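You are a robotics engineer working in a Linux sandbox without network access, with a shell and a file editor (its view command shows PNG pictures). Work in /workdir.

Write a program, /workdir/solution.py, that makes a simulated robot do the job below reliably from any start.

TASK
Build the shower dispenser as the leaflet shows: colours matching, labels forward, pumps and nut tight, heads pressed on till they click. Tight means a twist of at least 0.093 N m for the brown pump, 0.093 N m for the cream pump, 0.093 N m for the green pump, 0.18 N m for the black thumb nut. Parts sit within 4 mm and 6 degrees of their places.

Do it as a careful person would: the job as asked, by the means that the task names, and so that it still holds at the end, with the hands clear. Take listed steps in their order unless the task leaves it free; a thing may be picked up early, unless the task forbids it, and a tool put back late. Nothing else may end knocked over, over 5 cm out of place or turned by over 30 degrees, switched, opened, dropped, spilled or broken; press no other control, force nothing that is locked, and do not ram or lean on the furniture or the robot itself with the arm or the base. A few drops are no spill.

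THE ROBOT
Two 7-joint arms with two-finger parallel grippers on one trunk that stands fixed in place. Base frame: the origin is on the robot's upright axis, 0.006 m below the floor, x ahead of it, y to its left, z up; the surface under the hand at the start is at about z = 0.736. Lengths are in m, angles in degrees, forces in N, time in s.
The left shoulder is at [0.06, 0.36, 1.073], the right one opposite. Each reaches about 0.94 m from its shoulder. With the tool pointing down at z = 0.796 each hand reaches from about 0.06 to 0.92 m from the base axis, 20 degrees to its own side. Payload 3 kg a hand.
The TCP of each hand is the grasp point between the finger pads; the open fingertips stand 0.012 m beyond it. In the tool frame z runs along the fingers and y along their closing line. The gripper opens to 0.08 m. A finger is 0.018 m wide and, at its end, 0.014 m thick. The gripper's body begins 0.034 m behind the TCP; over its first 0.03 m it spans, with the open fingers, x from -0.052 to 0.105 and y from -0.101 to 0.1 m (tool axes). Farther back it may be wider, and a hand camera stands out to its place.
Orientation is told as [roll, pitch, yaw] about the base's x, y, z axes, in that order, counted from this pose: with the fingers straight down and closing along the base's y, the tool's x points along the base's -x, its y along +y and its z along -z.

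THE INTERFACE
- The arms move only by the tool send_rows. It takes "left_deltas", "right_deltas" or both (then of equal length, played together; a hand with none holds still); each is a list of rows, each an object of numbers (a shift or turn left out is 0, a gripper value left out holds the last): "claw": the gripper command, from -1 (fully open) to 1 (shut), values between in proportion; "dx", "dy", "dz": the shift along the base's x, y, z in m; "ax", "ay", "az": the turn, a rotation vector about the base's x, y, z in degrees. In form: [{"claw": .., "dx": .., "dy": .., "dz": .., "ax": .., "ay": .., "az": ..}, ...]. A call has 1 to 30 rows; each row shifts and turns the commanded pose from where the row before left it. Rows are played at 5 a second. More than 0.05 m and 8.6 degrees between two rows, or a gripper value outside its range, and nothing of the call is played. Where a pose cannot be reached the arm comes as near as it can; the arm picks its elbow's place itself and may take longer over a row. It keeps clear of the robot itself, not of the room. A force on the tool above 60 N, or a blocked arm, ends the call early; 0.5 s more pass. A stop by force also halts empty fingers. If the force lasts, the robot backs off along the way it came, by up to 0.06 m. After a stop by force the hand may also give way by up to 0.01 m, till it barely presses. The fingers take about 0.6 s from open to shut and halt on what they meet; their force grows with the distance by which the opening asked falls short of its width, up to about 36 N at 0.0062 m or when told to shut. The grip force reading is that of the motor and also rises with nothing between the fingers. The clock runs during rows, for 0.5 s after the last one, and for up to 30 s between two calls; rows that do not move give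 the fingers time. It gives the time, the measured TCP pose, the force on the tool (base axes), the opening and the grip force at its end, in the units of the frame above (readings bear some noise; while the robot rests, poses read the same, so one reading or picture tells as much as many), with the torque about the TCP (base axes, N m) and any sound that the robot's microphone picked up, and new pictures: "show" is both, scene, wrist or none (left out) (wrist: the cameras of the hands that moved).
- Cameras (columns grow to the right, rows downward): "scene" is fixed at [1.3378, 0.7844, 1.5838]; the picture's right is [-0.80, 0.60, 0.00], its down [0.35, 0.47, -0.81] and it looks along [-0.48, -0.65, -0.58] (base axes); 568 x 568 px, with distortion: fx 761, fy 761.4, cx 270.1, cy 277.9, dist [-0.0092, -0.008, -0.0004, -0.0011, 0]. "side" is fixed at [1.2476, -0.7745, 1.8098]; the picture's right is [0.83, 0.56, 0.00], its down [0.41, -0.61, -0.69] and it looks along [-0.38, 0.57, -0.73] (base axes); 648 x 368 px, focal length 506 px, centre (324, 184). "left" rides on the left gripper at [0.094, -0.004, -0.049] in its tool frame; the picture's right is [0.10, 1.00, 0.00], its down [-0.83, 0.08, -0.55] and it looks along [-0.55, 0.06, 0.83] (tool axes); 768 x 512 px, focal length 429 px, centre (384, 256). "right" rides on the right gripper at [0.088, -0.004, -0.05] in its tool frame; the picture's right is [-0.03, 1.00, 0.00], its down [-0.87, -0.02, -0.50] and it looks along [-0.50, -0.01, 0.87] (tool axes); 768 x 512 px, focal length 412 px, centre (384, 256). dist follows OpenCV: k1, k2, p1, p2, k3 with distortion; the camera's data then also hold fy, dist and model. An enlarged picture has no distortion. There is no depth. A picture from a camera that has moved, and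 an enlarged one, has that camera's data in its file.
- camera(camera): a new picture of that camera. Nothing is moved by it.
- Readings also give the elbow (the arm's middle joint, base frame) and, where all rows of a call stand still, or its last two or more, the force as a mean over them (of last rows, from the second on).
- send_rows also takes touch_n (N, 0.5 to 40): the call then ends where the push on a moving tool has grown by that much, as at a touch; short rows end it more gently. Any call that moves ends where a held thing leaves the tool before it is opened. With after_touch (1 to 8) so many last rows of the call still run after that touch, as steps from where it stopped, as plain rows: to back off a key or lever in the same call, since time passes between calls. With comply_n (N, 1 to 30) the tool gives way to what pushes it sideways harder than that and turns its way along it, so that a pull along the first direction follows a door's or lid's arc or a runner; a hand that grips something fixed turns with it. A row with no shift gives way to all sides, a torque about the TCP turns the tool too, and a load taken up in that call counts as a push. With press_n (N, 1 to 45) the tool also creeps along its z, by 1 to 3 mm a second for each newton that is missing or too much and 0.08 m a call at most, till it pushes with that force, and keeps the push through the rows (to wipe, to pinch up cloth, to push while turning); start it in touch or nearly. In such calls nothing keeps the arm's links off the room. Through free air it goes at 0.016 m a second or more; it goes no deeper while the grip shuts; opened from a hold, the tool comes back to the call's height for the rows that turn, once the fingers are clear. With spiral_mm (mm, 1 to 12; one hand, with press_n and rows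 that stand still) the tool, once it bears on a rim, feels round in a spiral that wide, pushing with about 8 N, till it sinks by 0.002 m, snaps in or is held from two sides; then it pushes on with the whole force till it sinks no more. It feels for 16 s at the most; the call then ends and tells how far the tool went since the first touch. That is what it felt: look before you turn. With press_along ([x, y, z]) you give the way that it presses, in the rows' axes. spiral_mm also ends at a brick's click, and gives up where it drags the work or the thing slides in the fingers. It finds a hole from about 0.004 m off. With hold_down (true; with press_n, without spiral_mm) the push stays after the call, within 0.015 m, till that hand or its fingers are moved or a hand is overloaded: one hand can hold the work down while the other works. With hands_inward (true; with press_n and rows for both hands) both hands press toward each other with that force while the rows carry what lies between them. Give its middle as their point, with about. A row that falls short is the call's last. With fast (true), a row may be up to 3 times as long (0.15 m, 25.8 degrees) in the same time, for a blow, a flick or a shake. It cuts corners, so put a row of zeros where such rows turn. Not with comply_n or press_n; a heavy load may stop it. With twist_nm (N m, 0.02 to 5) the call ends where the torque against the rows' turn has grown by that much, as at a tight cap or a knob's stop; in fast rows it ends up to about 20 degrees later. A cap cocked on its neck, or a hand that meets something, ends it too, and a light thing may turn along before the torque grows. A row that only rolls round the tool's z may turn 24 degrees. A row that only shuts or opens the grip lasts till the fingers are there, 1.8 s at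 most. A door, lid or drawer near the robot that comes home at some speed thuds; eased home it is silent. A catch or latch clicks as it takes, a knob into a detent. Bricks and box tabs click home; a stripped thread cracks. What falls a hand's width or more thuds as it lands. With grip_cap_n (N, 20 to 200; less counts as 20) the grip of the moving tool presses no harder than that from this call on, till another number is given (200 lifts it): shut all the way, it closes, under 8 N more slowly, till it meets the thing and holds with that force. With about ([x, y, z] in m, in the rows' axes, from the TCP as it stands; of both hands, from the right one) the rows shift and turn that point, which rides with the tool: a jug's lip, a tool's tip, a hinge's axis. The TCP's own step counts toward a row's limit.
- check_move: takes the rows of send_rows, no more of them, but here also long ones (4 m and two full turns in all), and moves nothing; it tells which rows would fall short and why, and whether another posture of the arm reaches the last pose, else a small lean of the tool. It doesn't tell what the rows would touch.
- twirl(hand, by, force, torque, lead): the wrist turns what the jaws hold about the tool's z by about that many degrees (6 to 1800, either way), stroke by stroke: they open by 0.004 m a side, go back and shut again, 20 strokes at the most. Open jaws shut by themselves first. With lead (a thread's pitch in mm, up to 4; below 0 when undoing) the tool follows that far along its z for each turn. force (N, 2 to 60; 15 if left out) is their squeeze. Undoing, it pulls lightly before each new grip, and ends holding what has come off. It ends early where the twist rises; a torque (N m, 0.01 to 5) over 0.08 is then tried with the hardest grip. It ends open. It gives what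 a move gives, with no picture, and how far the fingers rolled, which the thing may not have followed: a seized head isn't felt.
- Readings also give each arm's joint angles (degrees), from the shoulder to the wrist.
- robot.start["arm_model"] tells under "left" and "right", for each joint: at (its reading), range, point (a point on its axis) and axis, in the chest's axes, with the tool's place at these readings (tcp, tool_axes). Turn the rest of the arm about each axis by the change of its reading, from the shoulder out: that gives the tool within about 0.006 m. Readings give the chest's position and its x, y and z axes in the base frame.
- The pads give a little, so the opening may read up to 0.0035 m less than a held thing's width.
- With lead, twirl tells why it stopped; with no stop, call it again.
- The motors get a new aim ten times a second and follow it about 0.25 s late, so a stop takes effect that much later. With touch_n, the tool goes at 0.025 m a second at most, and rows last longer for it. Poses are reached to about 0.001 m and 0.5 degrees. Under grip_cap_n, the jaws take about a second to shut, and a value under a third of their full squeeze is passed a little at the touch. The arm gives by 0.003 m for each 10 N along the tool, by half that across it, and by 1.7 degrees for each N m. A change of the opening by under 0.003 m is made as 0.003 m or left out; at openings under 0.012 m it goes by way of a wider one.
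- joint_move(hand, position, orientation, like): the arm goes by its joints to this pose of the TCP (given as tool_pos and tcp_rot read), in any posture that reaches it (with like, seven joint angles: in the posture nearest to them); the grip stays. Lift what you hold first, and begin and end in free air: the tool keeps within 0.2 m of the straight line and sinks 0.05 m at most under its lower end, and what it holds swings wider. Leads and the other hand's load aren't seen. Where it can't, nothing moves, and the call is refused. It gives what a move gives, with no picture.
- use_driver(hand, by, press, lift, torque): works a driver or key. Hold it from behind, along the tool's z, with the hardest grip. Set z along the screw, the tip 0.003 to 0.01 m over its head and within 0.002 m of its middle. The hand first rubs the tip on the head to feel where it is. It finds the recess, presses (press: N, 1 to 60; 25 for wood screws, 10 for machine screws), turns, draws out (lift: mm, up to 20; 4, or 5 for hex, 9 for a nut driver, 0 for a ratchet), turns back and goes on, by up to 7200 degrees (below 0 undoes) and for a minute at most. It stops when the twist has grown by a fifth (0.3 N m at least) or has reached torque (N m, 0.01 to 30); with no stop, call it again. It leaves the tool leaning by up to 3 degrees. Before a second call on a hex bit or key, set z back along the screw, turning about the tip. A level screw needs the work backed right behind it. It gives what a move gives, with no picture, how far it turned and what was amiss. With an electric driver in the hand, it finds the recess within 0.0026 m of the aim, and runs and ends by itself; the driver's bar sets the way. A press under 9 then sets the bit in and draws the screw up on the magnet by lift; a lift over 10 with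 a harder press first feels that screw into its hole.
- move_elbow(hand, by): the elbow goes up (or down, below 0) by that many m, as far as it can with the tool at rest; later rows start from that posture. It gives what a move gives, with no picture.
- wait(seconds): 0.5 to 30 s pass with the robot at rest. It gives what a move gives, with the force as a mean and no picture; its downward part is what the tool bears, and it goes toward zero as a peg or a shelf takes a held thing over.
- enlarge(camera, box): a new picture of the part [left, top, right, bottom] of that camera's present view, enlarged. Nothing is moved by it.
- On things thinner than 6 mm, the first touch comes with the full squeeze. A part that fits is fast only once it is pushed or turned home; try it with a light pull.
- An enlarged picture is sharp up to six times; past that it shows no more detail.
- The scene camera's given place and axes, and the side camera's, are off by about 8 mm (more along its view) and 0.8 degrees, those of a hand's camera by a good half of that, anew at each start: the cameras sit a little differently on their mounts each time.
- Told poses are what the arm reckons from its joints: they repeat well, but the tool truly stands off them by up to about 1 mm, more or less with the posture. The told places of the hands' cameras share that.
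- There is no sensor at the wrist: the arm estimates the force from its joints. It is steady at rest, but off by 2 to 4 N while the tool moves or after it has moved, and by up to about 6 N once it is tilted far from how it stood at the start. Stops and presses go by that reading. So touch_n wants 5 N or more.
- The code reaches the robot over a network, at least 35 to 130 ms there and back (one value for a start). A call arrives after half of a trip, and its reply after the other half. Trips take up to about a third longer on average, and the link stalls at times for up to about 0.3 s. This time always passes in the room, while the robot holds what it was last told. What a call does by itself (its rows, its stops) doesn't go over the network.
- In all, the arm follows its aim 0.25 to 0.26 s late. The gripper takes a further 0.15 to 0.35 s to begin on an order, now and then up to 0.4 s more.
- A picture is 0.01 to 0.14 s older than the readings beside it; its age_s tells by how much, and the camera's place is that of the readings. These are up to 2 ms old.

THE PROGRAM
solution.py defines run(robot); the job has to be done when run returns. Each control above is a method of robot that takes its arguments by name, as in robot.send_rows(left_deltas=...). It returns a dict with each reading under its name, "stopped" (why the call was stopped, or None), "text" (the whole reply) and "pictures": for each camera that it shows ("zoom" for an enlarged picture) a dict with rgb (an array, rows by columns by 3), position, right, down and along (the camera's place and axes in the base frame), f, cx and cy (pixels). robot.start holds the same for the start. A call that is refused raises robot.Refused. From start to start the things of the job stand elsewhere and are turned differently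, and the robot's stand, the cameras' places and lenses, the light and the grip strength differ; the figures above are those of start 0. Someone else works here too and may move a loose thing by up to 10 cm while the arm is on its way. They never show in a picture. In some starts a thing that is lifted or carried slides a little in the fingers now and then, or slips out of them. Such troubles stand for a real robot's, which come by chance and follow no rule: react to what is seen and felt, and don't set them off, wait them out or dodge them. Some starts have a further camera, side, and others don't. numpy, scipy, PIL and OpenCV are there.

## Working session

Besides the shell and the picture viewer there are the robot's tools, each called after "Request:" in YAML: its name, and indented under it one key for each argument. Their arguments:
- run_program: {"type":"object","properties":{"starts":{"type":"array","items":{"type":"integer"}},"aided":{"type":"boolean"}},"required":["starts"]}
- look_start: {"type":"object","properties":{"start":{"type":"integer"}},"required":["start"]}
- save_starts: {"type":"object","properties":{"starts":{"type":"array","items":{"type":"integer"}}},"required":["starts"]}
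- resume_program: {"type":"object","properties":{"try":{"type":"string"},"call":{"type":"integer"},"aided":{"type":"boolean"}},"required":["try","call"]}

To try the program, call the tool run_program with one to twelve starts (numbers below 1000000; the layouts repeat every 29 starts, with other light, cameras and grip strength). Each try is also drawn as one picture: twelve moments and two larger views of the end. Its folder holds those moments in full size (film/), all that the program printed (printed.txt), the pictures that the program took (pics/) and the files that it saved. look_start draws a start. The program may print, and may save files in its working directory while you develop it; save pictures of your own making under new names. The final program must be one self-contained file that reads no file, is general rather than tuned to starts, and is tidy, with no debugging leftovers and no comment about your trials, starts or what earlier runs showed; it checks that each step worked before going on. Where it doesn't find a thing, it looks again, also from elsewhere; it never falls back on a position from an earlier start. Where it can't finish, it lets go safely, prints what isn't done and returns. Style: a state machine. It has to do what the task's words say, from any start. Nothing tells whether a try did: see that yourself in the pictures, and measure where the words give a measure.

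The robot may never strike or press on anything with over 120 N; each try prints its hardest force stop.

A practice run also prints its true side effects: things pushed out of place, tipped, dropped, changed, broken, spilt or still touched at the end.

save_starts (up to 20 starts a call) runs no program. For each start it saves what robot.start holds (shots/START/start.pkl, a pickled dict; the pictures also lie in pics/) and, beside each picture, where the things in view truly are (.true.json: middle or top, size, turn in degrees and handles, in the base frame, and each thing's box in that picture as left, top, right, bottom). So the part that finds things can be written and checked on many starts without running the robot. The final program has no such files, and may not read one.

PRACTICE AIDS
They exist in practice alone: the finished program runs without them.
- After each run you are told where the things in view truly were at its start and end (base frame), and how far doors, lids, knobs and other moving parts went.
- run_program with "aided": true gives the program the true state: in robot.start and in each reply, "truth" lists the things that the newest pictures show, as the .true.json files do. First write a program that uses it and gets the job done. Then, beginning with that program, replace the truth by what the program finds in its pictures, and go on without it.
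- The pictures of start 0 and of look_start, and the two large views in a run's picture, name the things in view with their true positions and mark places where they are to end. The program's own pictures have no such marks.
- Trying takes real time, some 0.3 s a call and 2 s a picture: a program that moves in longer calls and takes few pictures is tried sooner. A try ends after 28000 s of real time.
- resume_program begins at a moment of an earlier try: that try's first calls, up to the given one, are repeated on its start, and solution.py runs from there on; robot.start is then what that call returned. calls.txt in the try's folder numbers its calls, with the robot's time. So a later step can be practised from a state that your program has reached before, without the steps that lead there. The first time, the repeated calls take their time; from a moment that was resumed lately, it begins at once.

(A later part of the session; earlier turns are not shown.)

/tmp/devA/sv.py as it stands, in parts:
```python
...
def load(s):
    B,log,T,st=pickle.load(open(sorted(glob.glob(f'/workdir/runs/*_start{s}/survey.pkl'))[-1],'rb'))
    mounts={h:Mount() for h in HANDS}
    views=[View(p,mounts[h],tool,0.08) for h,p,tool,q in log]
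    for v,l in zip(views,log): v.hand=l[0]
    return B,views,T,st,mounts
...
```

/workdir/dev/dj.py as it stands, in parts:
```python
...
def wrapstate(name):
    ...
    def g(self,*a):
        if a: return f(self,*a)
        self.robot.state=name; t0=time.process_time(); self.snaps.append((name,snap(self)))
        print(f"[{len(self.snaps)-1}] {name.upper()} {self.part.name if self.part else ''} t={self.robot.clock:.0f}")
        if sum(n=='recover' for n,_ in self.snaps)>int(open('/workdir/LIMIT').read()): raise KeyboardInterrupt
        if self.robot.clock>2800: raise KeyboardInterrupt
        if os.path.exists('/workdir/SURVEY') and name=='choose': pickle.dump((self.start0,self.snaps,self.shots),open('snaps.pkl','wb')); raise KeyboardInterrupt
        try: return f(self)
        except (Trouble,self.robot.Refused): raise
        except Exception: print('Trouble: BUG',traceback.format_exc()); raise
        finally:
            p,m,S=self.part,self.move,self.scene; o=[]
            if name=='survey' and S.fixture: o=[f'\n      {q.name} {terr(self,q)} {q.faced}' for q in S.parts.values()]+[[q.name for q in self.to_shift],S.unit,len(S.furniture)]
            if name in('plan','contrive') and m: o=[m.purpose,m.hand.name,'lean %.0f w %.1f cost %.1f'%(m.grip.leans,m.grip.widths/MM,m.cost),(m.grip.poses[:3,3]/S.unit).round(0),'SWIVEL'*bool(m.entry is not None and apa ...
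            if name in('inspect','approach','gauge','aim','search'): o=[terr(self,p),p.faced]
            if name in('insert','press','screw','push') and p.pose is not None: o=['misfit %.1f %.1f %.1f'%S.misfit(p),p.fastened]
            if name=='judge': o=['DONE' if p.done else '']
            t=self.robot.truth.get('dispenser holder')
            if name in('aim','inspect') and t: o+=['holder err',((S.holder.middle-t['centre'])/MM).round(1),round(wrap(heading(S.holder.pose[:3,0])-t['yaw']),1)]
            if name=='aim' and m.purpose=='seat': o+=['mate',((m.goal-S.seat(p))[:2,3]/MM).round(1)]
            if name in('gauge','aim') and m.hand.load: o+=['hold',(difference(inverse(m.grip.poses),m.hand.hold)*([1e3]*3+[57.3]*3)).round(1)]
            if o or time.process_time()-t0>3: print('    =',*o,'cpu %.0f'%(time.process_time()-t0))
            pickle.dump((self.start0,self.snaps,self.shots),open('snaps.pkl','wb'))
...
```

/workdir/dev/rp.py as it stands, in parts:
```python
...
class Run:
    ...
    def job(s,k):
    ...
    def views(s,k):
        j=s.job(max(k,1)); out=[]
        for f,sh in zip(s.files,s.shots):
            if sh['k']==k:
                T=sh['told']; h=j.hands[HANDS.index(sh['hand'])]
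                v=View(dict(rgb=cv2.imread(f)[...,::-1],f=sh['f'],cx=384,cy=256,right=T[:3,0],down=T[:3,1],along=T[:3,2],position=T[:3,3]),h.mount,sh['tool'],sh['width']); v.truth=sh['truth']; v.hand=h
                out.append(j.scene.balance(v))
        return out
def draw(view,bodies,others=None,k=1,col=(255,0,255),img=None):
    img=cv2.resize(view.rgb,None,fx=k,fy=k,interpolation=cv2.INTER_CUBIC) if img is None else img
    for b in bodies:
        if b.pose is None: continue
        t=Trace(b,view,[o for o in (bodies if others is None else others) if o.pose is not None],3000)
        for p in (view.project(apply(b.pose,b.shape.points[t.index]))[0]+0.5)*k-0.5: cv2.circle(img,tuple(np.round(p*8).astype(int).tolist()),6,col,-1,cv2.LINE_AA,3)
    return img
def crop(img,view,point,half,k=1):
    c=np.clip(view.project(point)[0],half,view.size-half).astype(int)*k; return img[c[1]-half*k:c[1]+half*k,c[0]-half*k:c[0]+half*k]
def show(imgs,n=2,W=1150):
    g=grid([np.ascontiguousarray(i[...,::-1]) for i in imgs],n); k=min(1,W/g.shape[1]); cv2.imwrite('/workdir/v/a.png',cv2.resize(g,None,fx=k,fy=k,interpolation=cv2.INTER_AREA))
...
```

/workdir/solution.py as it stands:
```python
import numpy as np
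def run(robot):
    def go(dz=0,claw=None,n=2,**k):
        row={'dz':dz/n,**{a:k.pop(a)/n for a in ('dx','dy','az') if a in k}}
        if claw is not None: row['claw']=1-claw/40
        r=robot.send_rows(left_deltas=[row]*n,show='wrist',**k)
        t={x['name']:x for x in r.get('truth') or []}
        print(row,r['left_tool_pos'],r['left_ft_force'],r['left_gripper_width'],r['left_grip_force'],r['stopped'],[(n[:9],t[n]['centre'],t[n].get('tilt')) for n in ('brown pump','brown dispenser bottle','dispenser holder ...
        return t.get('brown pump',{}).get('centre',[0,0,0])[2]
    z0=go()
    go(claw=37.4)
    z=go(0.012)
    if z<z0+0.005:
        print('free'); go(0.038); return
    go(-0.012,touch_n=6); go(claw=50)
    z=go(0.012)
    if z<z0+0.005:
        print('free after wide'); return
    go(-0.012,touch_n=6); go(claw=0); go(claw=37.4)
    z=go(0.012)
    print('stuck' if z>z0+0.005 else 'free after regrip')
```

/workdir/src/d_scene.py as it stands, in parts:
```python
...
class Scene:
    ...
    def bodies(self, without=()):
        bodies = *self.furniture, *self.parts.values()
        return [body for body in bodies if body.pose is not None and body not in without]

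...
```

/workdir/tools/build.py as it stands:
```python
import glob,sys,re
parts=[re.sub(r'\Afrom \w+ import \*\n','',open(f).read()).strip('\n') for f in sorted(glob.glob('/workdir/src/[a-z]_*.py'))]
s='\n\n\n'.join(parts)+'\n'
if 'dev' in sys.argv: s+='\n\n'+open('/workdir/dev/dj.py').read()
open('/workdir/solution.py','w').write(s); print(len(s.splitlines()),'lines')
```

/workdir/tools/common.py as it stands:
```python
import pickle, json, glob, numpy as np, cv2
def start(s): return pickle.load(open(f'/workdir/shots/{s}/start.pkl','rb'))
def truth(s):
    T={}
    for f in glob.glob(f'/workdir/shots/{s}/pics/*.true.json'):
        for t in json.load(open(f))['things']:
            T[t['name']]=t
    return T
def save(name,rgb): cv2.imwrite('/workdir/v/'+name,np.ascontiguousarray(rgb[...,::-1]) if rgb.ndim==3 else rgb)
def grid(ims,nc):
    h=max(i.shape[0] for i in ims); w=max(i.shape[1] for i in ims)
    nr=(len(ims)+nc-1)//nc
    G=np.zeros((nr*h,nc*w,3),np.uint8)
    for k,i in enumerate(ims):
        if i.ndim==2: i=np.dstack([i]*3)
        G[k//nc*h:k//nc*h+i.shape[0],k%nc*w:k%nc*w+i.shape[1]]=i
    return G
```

```bash
sleep 120; cat /tmp/a1.txt /tmp/a2.txt | sort -n
```

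```text
0 125s !gbo:Rr0/3.6(16s) !spl:Rr10/3.2 cbo:Rr110/1.6 cbo:Rr60/2.1 bpu:Lk90/2.6 cpu:Rr110/2.0 cpu:Rk60/2.4 gpu:Lr110/5.8 bnu:Lr20/4.8 ghe:Lr20/1.2
1 111s !ghe:Lr10/1.0 !spl:Rr35/5.3 !cpu:FAIL(12,0)(11s) bpu:Lr100/3.6 gpu:Lk90/5.8 bnu:Lr10/2.8 che:Lr10/2.6
2 84s cpu:L50/3.0 bpu:Lk70/3.2 ghe:Lr5/2.2
3 162s !bpu:RSHOVE0/0.7(49s) !ghe:RRAKE29@24_0/1.8(11s) !ghe:Rr0/1.7 cpu:R100/3.9 bpu:Rk60/2.5 gpu:Rk50/4.3
4 142s !che:Lr20/2.4 !spl:RRAKE30@11_0/1.4(12s) bbo:Rr100/1.7 bbo:Rr80/2.7 gpu:L70/4.0 bpu:Lk90/3.2 cpu:Lk70/7.0 spl:R20/3.0 ghe:Lr150/2.7 ghe:Lr110/2.7(11s) ghe:Lr60/4.1 ghe:Lr50/1.9
5 114s !bpu:Lk70/2.1(11s) !cpu:Lr90/2.2 !che:FAIL(12,0) cbo:Lr90/3.9 ghe:Rr0/0.8 bhe:Rr20/1.3
6 120s !che:Rr0/1.8 !bnu:FAIL(12,0)(13s) gpu:R40/4.4 cpu:Rr90/2.0 bpu:Rr90/4.0 bhe:Lr5/6.1 bhe:FAIL(12,0)
7 188s !che:Rr20/4.5(13s) !ghe:Rr10/3.5(14s) !spl:RRAKE60@35_0/4.0(13s) bpu:R80/3.7 cpu:Rr90/2.3 cpu:Rk70/1.9 gpu:Lr100/6.1 gpu:L90/3.8 bnu:Lr10/4.5(11s) bnu:FAIL(12,0) bhe:Lr0/3.0(24s)
8 90s !bhe:Rr10/1.7 cpu:L80/3.5 gpu:R80/4.6 ghe:Rr20/1.4
9 113s !cpu:Rk90/7.5(10s) !bhe:Rr30/2.9(10s) bpu:R100/4.7(11s) spl:Rr15/2.2 bnu:Lr10/3.0
10 149s !ghe:Rr0/1.3(13s) !cpu:Lk90/2.5(10s) !che:Lr50/6.4(12s) !che:FAIL(9,0) !spl:RRAKE30@24_0/1.1(16s) gpu:Lk100/3.2 bpu:Lk70/4.7
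11 112s bpu:L50/3.0 cpu:Rr100/2.2 cpu:Rk80/2.3 spl:RRAKE160@23_0/1.3(14s) ghe:Lr20/1.0 che:Rr10/1.5 bhe:Rr10/3.0
12 95s cpu:Lk70/2.6 bpu:Lk70/2.0 gpu:Lr100/4.9 gpu:L80/4.0 spl:Rr25/1.9 bnu:Lr10/2.3 bhe:Lr20/4.3 che:Lr20/4.5
13 127s !bhe:Rr20/1.5(10s) !ghe:Rr10/3.1 bpu:Lk90/2.2 cpu:Rr90/3.3 cpu:R50/4.3 bnu:Lr20/4.0(10s)
14 104s !spl:RRAKE60@23_0/1.4(15s) cpu:Lk70/2.9 bnu:Lr20/2.2 ghe:Lr10/3.4
15 89s cbo:Rr60/1.7 bbo:Rr80/2.5 cpu:Lk90/5.1 bpu:Lr100/5.4 ghe:Lr30/3.5
16 116s !che:Rr10/1.5(13s) !bnu:Rr30/2.8(14s) cpu:Rr90/2.7 bpu:R100/5.0 gpu:L50/3.7 bhe:Rr30/2.2 ghe:Rr20/3.4
17 98s gpu:Rr90/3.9 bnu:Lr20/4.3 bhe:Rr5/2.8
18 114s !ghe:Lr10/1.5(13s) cpu:Lk90/2.3 gpu:Lr100/4.7 gpu:L90/3.4 bpu:Lr90/5.7 bhe:Lr0/2.1
19 88s !cpu:Rk90/5.8 cbo:Lr110/1.5 cbo:Lr70/2.8 bpu:Rr90/4.1 ghe:Rr10/1.1
20 108s !ghe:Rr10/2.7 bbo:Rr100/2.5 bbo:Rr70/2.8 bpu:Lk70/1.9 gpu:R40/3.2 cpu:Lk100/3.3 bnu:Lr10/4.5 bnu:FAIL(12,0) bhe:Rr0/2.5 che:Lr50/6.0 che:FAIL(12,0)
```

```bash
cd /workdir; kill -- -$(cat /tmp/bash_jobs.1000/ed618b44bac7/pid) 2>/dev/null; echo 25 > LIMIT; sed -i 's/clock>2800/clock>3600/' dev/dj.py; python tools/build.py dev; ls runs | tr '\n' ' '; df -h /workdir | tail -1
```

```text
2842 lines
003_start20 004_start0 005_start0 006_start0 007_start0 008_start0 008_start1 008_start10 008_start11 008_start2 008_start3 008_start4 008_start5 008_start6 008_start7 008_start8 008_start9 009_start12 009_start13 009_start14 009_start15 009_start16 009_start17 009_start18 009_start19 009_start20 009_start21 009_start22 009_start23 010_start24 010_start25 010_start26 010_start27 010_start28 011_start28 012_start28 013_start28 014_start28 015_start28 016_start28 017_start28 018_start28 019_start28 020_start28 021_start28 022_start28 023_start28 024_start0 024_start2 025_start0 025_start2 026_start2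 027_start0 027_start1 027_start2 027_start3 028_start1 028_start3 028_start4 028_start7 029_start4 030_start14 030_start28 030_start3 030_start7 031_start0 032_start1 032_start14 032_start15 032_start16 032_start17 032_start4 032_start8 032_start9 033_start10 033_start11 034_start12 034_start13 034_start18 034_start19 034_start5 034_start6 035_start13 035_start15 035_start20 035_start21 035_start22 035_start23 035_start24 035_start25 035_start26 035_start27 035_start5 035_start7 036_start13 036_start15 036_start23 036_start26 036_start5 036_start6 036_start7 037_start20 037_start21 037_start22 037_start23 037_start24 037_start25 037_start26 037_start27 038_start24 /dev/vda        252G  6.4G   75G   8% /
```

Request:
run_program:
  starts: [30,37,33,28,51,36,32,39]
  aided: true

```text
start 30: the program ran to its end; ended at 2326 s after 998 calls; force stops 0; side effects: none; picture: runs/039_start30/film.png
truly, at the start (base frame, m): brown dispenser bottle middle [0.654, -0.174, 0.791], turned -39.0 degrees; cream dispenser bottle middle [0.738, -0.399, 0.782], turned 109.0 degrees; green dispenser bottle middle [0.65, -0.252, 0.791], turned 155.0 degrees; lock plate middle [0.898, -0.101, 0.75], turned 177.0 degrees; brown pump middle [0.565, 0.224, 0.76], turned -175.0 degrees; cream pump middle [0.544, 0.138, 0.752], turned -47.0 degrees; green pump middle [0.637, 0.229, 0.76], turned 102.0 degrees; black thumb nut middle [0.842, 0.208, 0.744], turned -146.0 degrees; brown pump head middle [0.513, 0.272, 0.746], turned -66.0 degrees; cream pump head middle [0.732, 0.11, 0.754], turned 75.0 degrees; green pump head middle [0.758, 0.013, 0.754], turned 144.0 degrees; dispenser holder middle [0.672, -0.016, 0.805], turned 94.0 degrees; shower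 dispenser leaflet middle [0.413, -0.036, 0.869], turned 94.0 degrees; dispenser work board middle [0.702, -0.014, 0.775], turned 94.0 degrees
truly, at the end (base frame, m): brown dispenser bottle middle [0.689, -0.078, 0.798], turned 94.0 degrees; cream dispenser bottle middle [0.685, -0.016, 0.798], turned 93.0 degrees; green dispenser bottle middle [0.681, 0.045, 0.798], turned 94.0 degrees; lock plate middle [0.666, -0.017, 0.857], turned 94.0 degrees; brown pump middle [0.689, -0.078, 0.821], turned -127.0 degrees; cream pump middle [0.685, -0.016, 0.821], turned 26.0 degrees; green pump middle [0.681, 0.045, 0.821], turned -4.0 degrees; black thumb nut middle [0.638, -0.019, 0.86], turned 124.0 degrees; brown pump head middle [0.702, -0.077, 0.875], turned 94.0 degrees; cream pump head middle [0.698, -0.015, 0.875], turned 94.0 degrees; green pump head middle [0.694, 0.046, 0.875], turned 94.0 degrees
Trouble: the cream pump slipped out of the fingers
Trouble: the green bottle slipped out of the fingers
Trouble: the fingers did not get the cream pump
Trouble: the fingers did not get the cream pump
Trouble: the fingers did not get the cream pump
Trouble: the black nut is not where it was
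The dispenser is built.
END t=2326 real 2985

start 37: the program ran to its end; ended at 1684 s after 774 calls; force stops 0; side effects: none; picture: runs/039_start37/film.png
truly, at the start (base frame, m): brown dispenser bottle middle [0.767, 0.29, 0.779], turned 114.0 degrees; cream dispenser bottle middle [0.788, -0.044, 0.779], turned 45.0 degrees; green dispenser bottle middle [0.725, 0.208, 0.779], turned 55.0 degrees; lock plate middle [0.6, 0.263, 0.739], turned 91.0 degrees; brown pump middle [0.568, -0.064, 0.746], turned -69.0 degrees; cream pump middle [0.622, -0.189, 0.746], turned 59.0 degrees; green pump middle [0.595, -0.325, 0.746], turned -24.0 degrees; black thumb nut middle [0.533, -0.219, 0.739], turned -1.0 degrees; brown pump head middle [0.785, -0.123, 0.74], turned 95.0 degrees; cream pump head middle [0.656, -0.3, 0.74], turned 105.0 degrees; green pump head middle [0.76, -0.321, 0.74], turned 124.0 degrees; dispenser holder middle [0.685, -0.036, 0.794], turned -94.0 degrees; blue pyjama top middle [0.764, 0.518, 0.757], its own corners (two of the hem, then the upper outer ends) [[0.763, 0.439, 0.727], [0.76, 0.511, 0.727], [0.866, 0.56, 0.727], [0.684, 0.469, 0.727]], the middle of its top edge [0.793, 0.6, 0.731], 21% lying open; dispenser work board middle [0.653, -0.033, 0.763], turned -94.0 degrees; pyjama basket middle [0.773, 0.514, 0.763], turned -4.0 degrees
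truly, at the end (base frame, m): brown dispenser bottle middle [0.68, 0.03, 0.787], turned -94.0 degrees; cream dispenser bottle middle [0.675, -0.034, 0.787], turned -95.0 degrees; green dispenser bottle middle [0.67, -0.1, 0.787], turned -96.0 degrees; lock plate middle [0.695, -0.037, 0.85], turned -95.0 degrees; brown pump middle [0.68, 0.03, 0.812], turned 112.0 degrees; cream pump middle [0.675, -0.034, 0.812], turned -108.0 degrees; green pump middle [0.67, -0.1, 0.812], turned -49.0 degrees; black thumb nut middle [0.724, -0.039, 0.853], turned 85.0 degrees; brown pump head middle [0.666, 0.031, 0.869], turned -94.0 degrees; cream pump head middle [0.661, -0.033, 0.869], turned -94.0 degrees; green pump head middle [0.656, -0.099, 0.869], turned -95.0 degrees
Trouble: the black nut does not go into its place
The dispenser is built.
END t=1684 real 2431

start 33: the program ran to its end; ended at 1937 s after 867 calls; force stops 0; side effects: none; picture: runs/039_start33/film.png
truly, at the start (base frame, m): brown dispenser bottle middle [0.648, -0.239, 0.772], turned 143.0 degrees; cream dispenser bottle middle [0.831, -0.356, 0.78], turned 42.0 degrees; green dispenser bottle middle [0.768, -0.123, 0.785], turned 94.0 degrees; lock plate middle [0.895, -0.214, 0.745], turned -79.0 degrees; brown pump middle [0.78, 0.222, 0.751], turned 39.0 degrees; cream pump middle [0.577, 0.197, 0.742], turned -159.0 degrees; green pump middle [0.846, 0.179, 0.751], turned -140.0 degrees; black thumb nut middle [0.816, 0.346, 0.745], turned -164.0 degrees; brown pump head middle [0.567, 0.282, 0.739], turned -77.0 degrees; cream pump head middle [0.841, 0.074, 0.747], turned -3.0 degrees; green pump head middle [0.647, -0.1, 0.738], turned -160.0 degrees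; shower dispenser leaflet middle [0.499, -0.019, 0.863], turned 101.0 degrees; dispenser holder middle [0.753, 0.03, 0.799], turned 101.0 degrees
truly, at the end (base frame, m): brown dispenser bottle middle [0.776, -0.031, 0.792], turned 100.0 degrees; cream dispenser bottle middle [0.765, 0.033, 0.792], turned 101.0 degrees; green dispenser bottle middle [0.753, 0.095, 0.792], turned 100.0 degrees; lock plate middle [0.745, 0.029, 0.854], turned 100.0 degrees; brown pump middle [0.776, -0.031, 0.816], turned 113.0 degrees; cream pump middle [0.765, 0.033, 0.816], turned -126.0 degrees; green pump middle [0.753, 0.095, 0.816], turned 20.0 degrees; black thumb nut middle [0.716, 0.023, 0.857], turned -28.0 degrees; brown pump head middle [0.79, -0.029, 0.873], turned 100.0 degrees; cream pump head middle [0.778, 0.035, 0.873], turned 100.0 degrees; green pump head middle [0.767, 0.097, 0.873], turned 100.0 degrees
Trouble: the fingers did not get the cream pump
The dispenser is built.
END t=1937 real 2622

start 28: the program ran to its end; ended at 1841 s after 819 calls; force stops 0; side effects: none; picture: runs/039_start28/film.png
truly, at the start (base frame, m): brown dispenser bottle middle [0.641, -0.174, 0.786], turned -52.0 degrees; cream dispenser bottle middle [0.523, -0.285, 0.777], turned 54.0 degrees; green dispenser bottle middle [0.638, -0.255, 0.786], turned -67.0 degrees; lock plate middle [0.845, -0.228, 0.748], turned 122.0 degrees; brown pump middle [0.769, 0.056, 0.755], turned 144.0 degrees; cream pump middle [0.646, 0.111, 0.755], turned 50.0 degrees; green pump middle [0.665, 0.196, 0.755], turned -104.0 degrees; black thumb nut middle [0.758, 0.179, 0.748], turned 142.0 degrees; brown pump head middle [0.56, 0.117, 0.75], turned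 -11.0 degrees; cream pump head middle [0.709, 0.29, 0.75], turned -162.0 degrees; green pump head middle [0.555, 0.237, 0.75], turned -126.0 degrees; dispenser holder middle [0.667, -0.027, 0.8], turned 92.0 degrees; shower dispenser leaflet middle [0.419, -0.026, 0.862], turned 87.0 degrees; dispenser work board middle [0.696, -0.026, 0.77], turned 92.0 degrees; blue pyjama top middle [0.642, -0.586, 0.768], its own corners (two of the hem, then the upper outer ends) [[0.635, -0.507, 0.738], [0.645, -0.579, 0.737], [0.545, -0.638, 0.737], [0.717, -0.529, 0.737]], the middle of its top edge [0.621, -0.671, 0.741], 21% lying open
truly, at the end (base frame, m): brown dispenser bottle middle [0.679, -0.089, 0.793], turned 91.0 degrees; cream dispenser bottle middle [0.677, -0.028, 0.793], turned 92.0 degrees; green dispenser bottle middle [0.676, 0.033, 0.793], turned 91.0 degrees; lock plate middle [0.659, -0.027, 0.852], turned 93.0 degrees; brown pump middle [0.679, -0.089, 0.816], turned 18.0 degrees; cream pump middle [0.677, -0.028, 0.816], turned 148.0 degrees; green pump middle [0.676, 0.033, 0.816], turned 174.0 degrees; black thumb nut middle [0.631, -0.028, 0.854], turned 1.0 degrees; brown pump head middle [0.692, -0.088, 0.869], turned 92.0 degrees; cream pump head middle [0.69, -0.027, 0.869], turned 92.0 degrees; green pump head middle [0.689, 0.034, 0.869], turned 92.0 degrees
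Trouble: the green bottle slipped out of the fingers
The dispenser is built.
END t=1841 real 2530

start 51: the program ran to its end; ended at 1851 s after 895 calls; force stops 0; side effects: none; picture: runs/039_start51/film.png
truly, at the start (base frame, m): brown dispenser bottle middle [0.482, -0.307, 0.746], turned 161.0 degrees; cream dispenser bottle middle [0.596, -0.395, 0.778], turned -149.0 degrees; green dispenser bottle middle [0.646, -0.248, 0.778], turned 111.0 degrees; lock plate middle [0.722, -0.385, 0.74], turned 149.0 degrees; brown pump middle [0.774, 0.114, 0.747], turned -64.0 degrees; cream pump middle [0.565, -0.11, 0.747], turned -124.0 degrees; green pump middle [0.652, 0.246, 0.747], turned -160.0 degrees; black thumb nut middle [0.912, 0.16, 0.731], turned 23.0 degrees; brown pump head middle [0.586, -0.051, 0.741], turned -127.0 degrees; cream pump head middle [0.719, 0.202, 0.741], turned 150.0 degrees; green pump head middle [0.786, 0.205, 0.741], turned 51.0 degrees; shower dispenser leaflet middle [0.423, -0.007, 0.865], turned 81.0 degrees; dispenser holder middle [0.686, -0.06, 0.792], turned 81.0 degrees
truly, at the end (base frame, m): brown dispenser bottle middle [0.687, -0.123, 0.785], turned 81.0 degrees; cream dispenser bottle middle [0.697, -0.062, 0.785], turned 80.0 degrees; green dispenser bottle middle [0.707, 0.0, 0.785], turned 80.0 degrees; lock plate middle [0.68, -0.058, 0.845], turned 81.0 degrees; brown pump middle [0.687, -0.123, 0.808], turned 89.0 degrees; cream pump middle [0.697, -0.062, 0.808], turned 59.0 degrees; green pump middle [0.707, 0.0, 0.808], turned 114.0 degrees; black thumb nut middle [0.651, -0.054, 0.847], turned 12.0 degrees; brown pump head middle [0.7, -0.125, 0.862], turned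 82.0 degrees; cream pump head middle [0.71, -0.064, 0.862], turned 82.0 degrees; green pump head middle [0.72, -0.002, 0.862], turned 80.0 degrees
Trouble: the brown bottle met something on its way down
Trouble: the brown bottle met something on its way down
Trouble: the black nut does not go into its place
The dispenser is built.
END t=1851 real 2658

start 36: the program ran to its end; ended at 1961 s after 825 calls; force stops 0; side effects: none; picture: runs/039_start36/film.png
truly, at the start (base frame, m): brown dispenser bottle middle [0.608, -0.099, 0.775], turned -77.0 degrees; cream dispenser bottle middle [0.718, -0.485, 0.767], turned 111.0 degrees; green dispenser bottle middle [0.719, -0.326, 0.775], turned 97.0 degrees; lock plate middle [0.881, -0.173, 0.737], turned 72.0 degrees; brown pump middle [0.535, 0.186, 0.734], turned -130.0 degrees; cream pump middle [0.7, -0.223, 0.743], turned -93.0 degrees; green pump middle [0.64, 0.208, 0.743], turned -72.0 degrees; black thumb nut middle [0.826, 0.135, 0.737], turned -83.0 degrees; brown pump head middle [0.724, 0.214, 0.739], turned 178.0 degrees; cream pump head middle [0.823, 0.023, 0.739], turned -63.0 degrees; green pump head middle [0.673, 0.086, 0.739], turned -166.0 degrees; shower dispenser leaflet middle [0.471, -0.159, 0.849], turned 101.0 degrees; dispenser holder middle [0.71, -0.079, 0.789], turned 101.0 degrees; dispenser work board middle [0.739, -0.074, 0.76], turned 101.0 degrees
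truly, at the end (base frame, m): brown dispenser bottle middle [0.733, -0.138, 0.782], turned 101.0 degrees; cream dispenser bottle middle [0.72, -0.077, 0.782], turned 100.0 degrees; green dispenser bottle middle [0.708, -0.017, 0.782], turned 100.0 degrees; lock plate middle [0.704, -0.081, 0.842], turned 101.0 degrees; brown pump middle [0.733, -0.138, 0.805], turned -99.0 degrees; cream pump middle [0.72, -0.077, 0.805], turned 168.0 degrees; green pump middle [0.708, -0.017, 0.805], turned 84.0 degrees; black thumb nut middle [0.675, -0.086, 0.844], turned -89.0 degrees; brown pump head middle [0.745, -0.134, 0.86], turned 104.0 degrees; cream pump head middle [0.733, -0.075, 0.86], turned 102.0 degrees; green pump head middle [0.721, -0.014, 0.86], turned 101.0 degrees
Trouble: the fingers did not get the cream pump
Trouble: the cream pump does not go into its place
The dispenser is built.
END t=1961 real 2742

start 32: the program ran to its end; ended at 1995 s after 894 calls; force stops 0; side effects: none; picture: runs/039_start32/film.png
truly, at the start (base frame, m): brown dispenser bottle middle [0.834, 0.268, 0.781], turned 104.0 degrees; cream dispenser bottle middle [0.815, 0.073, 0.781], turned -78.0 degrees; green dispenser bottle middle [0.826, 0.169, 0.781], turned 68.0 degrees; lock plate middle [0.556, 0.025, 0.74], turned -178.0 degrees; brown pump middle [0.77, -0.309, 0.748], turned 17.0 degrees; cream pump middle [0.675, -0.227, 0.748], turned -54.0 degrees; green pump middle [0.77, -0.372, 0.748], turned -19.0 degrees; black thumb nut middle [0.562, -0.275, 0.74], turned 37.0 degrees; brown pump head middle [0.549, -0.164, 0.742], turned -157.0 degrees; cream pump head middle [0.573, -0.099, 0.742], turned -148.0 degrees; green pump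 head middle [0.825, -0.058, 0.742], turned 180.0 degrees; dispenser holder middle [0.718, -0.061, 0.796], turned -97.0 degrees; dispenser work board middle [0.686, -0.057, 0.764], turned -97.0 degrees
truly, at the end (base frame, m): brown dispenser bottle middle [0.695, 0.009, 0.789], turned -101.0 degrees; cream dispenser bottle middle [0.683, -0.056, 0.789], turned -100.0 degrees; green dispenser bottle middle [0.672, -0.121, 0.789], turned -101.0 degrees; lock plate middle [0.703, -0.059, 0.852], turned -99.0 degrees; brown pump middle [0.695, 0.009, 0.813], turned 73.0 degrees; cream pump middle [0.683, -0.056, 0.813], turned 94.0 degrees; green pump middle [0.672, -0.121, 0.813], turned -150.0 degrees; black thumb nut middle [0.732, -0.065, 0.854], turned -126.0 degrees; brown pump head middle [0.681, 0.011, 0.871], turned -100.0 degrees; cream pump head middle [0.669, -0.057, 0.871], turned -88.0 degrees; green pump head middle [0.658, -0.118, 0.871], turned -100.0 degrees
Trouble: the fingers did not get the green head
The dispenser is built.
END t=1995 real 2842

start 39: the program ran to its end; ended at 1798 s after 799 calls; force stops 0; side effects: none; picture: runs/039_start39/film.png
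truly, at the start (base frame, m): brown dispenser bottle middle [0.561, -0.22, 0.783], turned -92.0 degrees; cream dispenser bottle middle [0.614, -0.454, 0.779], turned 12.0 degrees; green dispenser bottle middle [0.583, -0.338, 0.783], turned 20.0 degrees; lock plate middle [0.813, -0.2, 0.743], turned 114.0 degrees; brown pump middle [0.592, 0.17, 0.749], turned -27.0 degrees; cream pump middle [0.601, 0.024, 0.749], turned -5.0 degrees; green pump middle [0.782, -0.006, 0.749], turned -109.0 degrees; black thumb nut middle [0.795, 0.184, 0.743], turned -71.0 degrees; brown pump head middle [0.732, 0.213, 0.745], turned -141.0 degrees; cream pump head middle [0.855, 0.035, 0.746], turned -92.0 degrees; green pump head middle [0.695, 0.083, 0.745], turned 171.0 degrees; shower dispenser leaflet middle [0.406, 0.02, 0.858], turned 87.0 degrees; dispenser holder middle [0.665, -0.067, 0.798], turned 84.0 degrees; dispenser work board middle [0.696, -0.07, 0.767], turned 84.0 degrees
truly, at the end (base frame, m): brown dispenser bottle middle [0.666, -0.132, 0.791], turned 83.0 degrees; cream dispenser bottle middle [0.675, -0.068, 0.791], turned 83.0 degrees; green dispenser bottle middle [0.682, -0.004, 0.791], turned 81.0 degrees; lock plate middle [0.656, -0.066, 0.853], turned 83.0 degrees; brown pump middle [0.666, -0.132, 0.815], turned -6.0 degrees; cream pump middle [0.675, -0.068, 0.815], turned 54.0 degrees; green pump middle [0.682, -0.004, 0.815], turned -164.0 degrees; black thumb nut middle [0.626, -0.062, 0.855], turned 164.0 degrees; brown pump head middle [0.68, -0.134, 0.872], turned 83.0 degrees; cream pump head middle [0.688, -0.07, 0.872], turned 83.0 degrees; green pump head middle [0.696, -0.005, 0.872], turned 84.0 degrees
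Trouble: the fingers did not get the brown pump
The dispenser is built.
END t=1798 real 2637
```

```bash
cd /workdir; python tools/lg.py 039_start32 -h | awk '/che|ghe|bhe/' | tail -48 | cut -c1-170; cd dev; cat > hist.py <<'E'
# hist.py RUN NAME: true pose changes of a thing over the run
import sys,pickle,glob,numpy as np
sys.path[:0]=['/workdir/src']
d=sorted(glob.glob(f'/workdir/runs/*{sys.argv[1]}'))[-1]; st,sn,sh=pickle.load(open(d+'/snaps.pkl','rb'))
for name in sys.argv[2:]:
    last=None; print(name)
    for s in sh:
        t=s['truth'].get(name)
        if not t: continue
        c=np.r_[np.array(t['centre'])*1e3,t['yaw'],t.get('tilt') or 0]
        if last is None or np.abs(c-last).max()>1.5: print('  k',s['k'],sn[s['k']][0],sn[s['k']][1] and sn[s['k']][1]['part'],'n',s['n'],c); last=c
E
python hist.py 039_start32 "cream pump head" "dispenser holder"
```

```text
10 INSPE ghe tilt 0.0/0 err [-0.9 0.9 1.2] yaw -0.1 True holder err [0.5 1.2 0.8] 0.5
12 PLAN ghe rake right [-23. -19. 0.]
13 APPRO ghe tilt 0.0/0 err [-1.1 2.6 1.2] yaw -0.1 True
15 INSPE ghe tilt 0.0/0 err [-0.3 1.8 1.2] yaw 0.2 True holder err [-0.1 1. 0.8] 0.4
18 PLAN ghe rake right [ 5. 30. 0.]
19 APPRO ghe tilt 0.0/0 err [-1.9 0.8 1.2] yaw -0.6 True
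21 INSPE ghe tilt 2.1/0 err [ 0.2 1.1 -1.4] yaw 1.2 True holder err [-0.7 1.8 0.8] 0.5
25 CONTR ghe spot right lean 10 w 25.5 cost 4.0 [ 1. 1. 21.] SWIVEL cpu 26
26 APPRO ghe tilt 2.1/0 err [-0.6 0.6 -1.4] yaw -1.5 True
30 INSPE ghe tilt 0.0/0 err [0.1 0.4 1.2] yaw 0.3 True holder err [0. 1. 0.8] 0.2
34 CONTR ghe None right [-40. 5. 0.] cpu 30
35 EASE ghe cpu 20
37 INSPE ghe tilt 0.0/0 err [-0.7 1. 1.2] yaw 0.0 True holder err [0.4 1.5 0.8] 0.4
40 PLAN ghe spot right lean 0 w 25.5 cost 1.9 [ 0. 0. 16.]
41 APPRO ghe tilt 0.0/0 err [-2. -0.6 1.2] yaw -0.5 True
43 GAUGE ghe tilt 0.1/0 err [-1.6 0.1 0.4] yaw -0.3 True hold [ 0.5 0.3 1.6 -0. 0. -0.1]
45 AIM ghe tilt 0.1/0 err [-0.1 -1.6 0.4] yaw -0.5 True holder err [ 1.5 -2.7 0.8] 0.5 hold [ 0.8 0.4 1.7 -0. 0.1 0.2]
48 INSPE ghe tilt 0.0/0 err [-0.2 0.7 1.2] yaw -0.7 True holder err [-0.2 -2.1 0.8] 0.0
193 INSPE che tilt 0.0/0 err [-0.3 0.5 1.2] yaw -0.4 True holder err [0.1 0.5 0.8] -0.1
195 PLAN che seat right lean 0 w 25.5 cost 0.5 [ 0. 0. 16.]
196 APPRO che tilt 0.0/0 err [ 0.3 -1.2 1.2] yaw -0.4 True
198 GAUGE che tilt 0.1/0 err [-0.2 -0.8 0.7] yaw -0.4 True hold [-0.6 0.5 0.1 0.1 -0. -0. ]
200 AIM che tilt 0.2/0 err [1.9 2.4 1.7] yaw -11.1 misfit 1.7 33.4 0.2 True holder err [ 0.2 -0.9 0.8] 0.1 mate [-1. 1.6] hold [-0.2 0.5 0.4 0.1 -0. -0. ]
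201 INSER che misfit 1.4 2.1 0.3 False pecks 3
202 PRESS che misfit 1.7 0.5 0.3 True
204 INSPE che tilt 0.1/0 err [-0.4 4.9 -0.3] yaw -14.8 misfit 0.9 -0.6 3.3 True holder err [0.2 0.8 0.8] 0.5
205 JUDGE che DONE
207 INSPE bhe tilt 0.0/0 err [-0.5 0.3 1.2] yaw 0.4 True holder err [-1.1 -0. 0.8] -0.0
209 PLAN bhe seat right lean 0 w 25.5 cost 0.5 [ 0. 0. 16.]
210 APPRO bhe tilt 0.0/0 err [-0.5 -1.4 1.2] yaw 0.5 True
212 GAUGE bhe tilt 0.2/0 err [-0.3 -1.3 1.4] yaw 0.5 True hold [-0.7 0.4 0.2 0.1 -0. -0. ]
214 AIM bhe tilt 0.3/0 err [ 1.2 -0.9 1.7] yaw 0.3 misfit 1.9 34.3 0.4 True holder err [-0.2 -0.1 0.8] 0.7 mate [1.1 1. ] hold [-0.5 0.6 0.4 0.2 -0.1 -0. ]
215 INSER bhe misfit 3.1 0.7 0.3 False pecks 3
216 PRESS bhe misfit 3.1 0.7 0.3 True
218 INSPE bhe tilt 0.8/0 err [-1.1 0.4 -0.8] yaw 0.5 misfit 0.6 -0.9 0.8 True holder err [-0.3 0.5 0.8] 0.7
219 JUDGE bhe DONE
221 INSPE ghe tilt 0.0/0 err [0.2 0.8 1.2] yaw -0.2 True holder err [0. 1.7 0.8] 0.5
224 PLAN ghe seat right lean 0 w 25.5 cost 0.5 [ 0. 0. 16.]
225 APPRO ghe tilt 0.0/0 err [-0.9 1.7 1.2] yaw 0.2 True
227 GAUGE ghe tilt 0.2/0 err [-1.3 1. 1.4] yaw 0.5 True hold [ 0.2 0. 0.2 -0.1 -0.1 -0.3]
229 AIM ghe tilt 0.1/0 err [-1.4 0.9 -0. ] yaw -0.2 misfit 0.7 33.7 0.1 True holder err [0.3 1.2 0.8] 0.8 mate [-0.7 0. ] hold [-0.4 0.1 1.5 0.6 -0.1 -0.3]
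230 INSER ghe misfit 0.6 0.6 0.2 False pecks 1
231 PRESS ghe misfit 0.5 -0.8 0.1 True
233 INSPE ghe tilt 1.1/0 err [-0.5 0.4 -0.5] yaw 0.2 misfit 1.8 -0.6 1.1 True holder err [0.7 0.3 0.8] 0.8
234 JUDGE ghe DONE
cream pump head
  k 0 survey None n 7 [ 573.  -99.  742. -148.    0.]
  k 35 ease ('head', 'green') n 124 [ 548.  -88.  742. -151.    0.]
  k 198 gauge ('head', 'cream') n 762 [ 548.  -89.  803. -151.    0.]
  k 200 aim ('head', 'cream') n 774 [668. -56. 906. -88.   0.]
  k 200 aim ('head', 'cream') n 779 [ 684.  -40.  906. -178.    0.]
  k 200 aim ('head', 'cream') n 784 [667. -55. 905. -89.   0.]
  k 204 inspect ('head', 'cream') n 797 [669. -57. 871. -88.   0.]
dispenser holder
  k 0 survey None n 7 [718. -61. 796. -97.   0.]
  k 35 ease ('head', 'green') n 124 [ 694.  -58.  796. -100.    0.]
```

```bash
cd /workdir/dev; cat > t75.py <<'E'
from rp import *
R=Run(sys.argv[1]); out=[]
for k in map(int,sys.argv[2:]):
    vs=R.views(k); j=R.job(k+1); p=j.part
    for v in vs:
        if v.hand.load: v.hand.load.pose=v.tool@v.hand.hold
        out.append(crop(draw(v,[p],j.scene.bodies(),k=2),v,p.centre,110,2))
show(out,3)
E
OPENBLAS_NUM_THREADS=1 python t75.py 039_start32 198 200 204
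```

```text
(no output)
```

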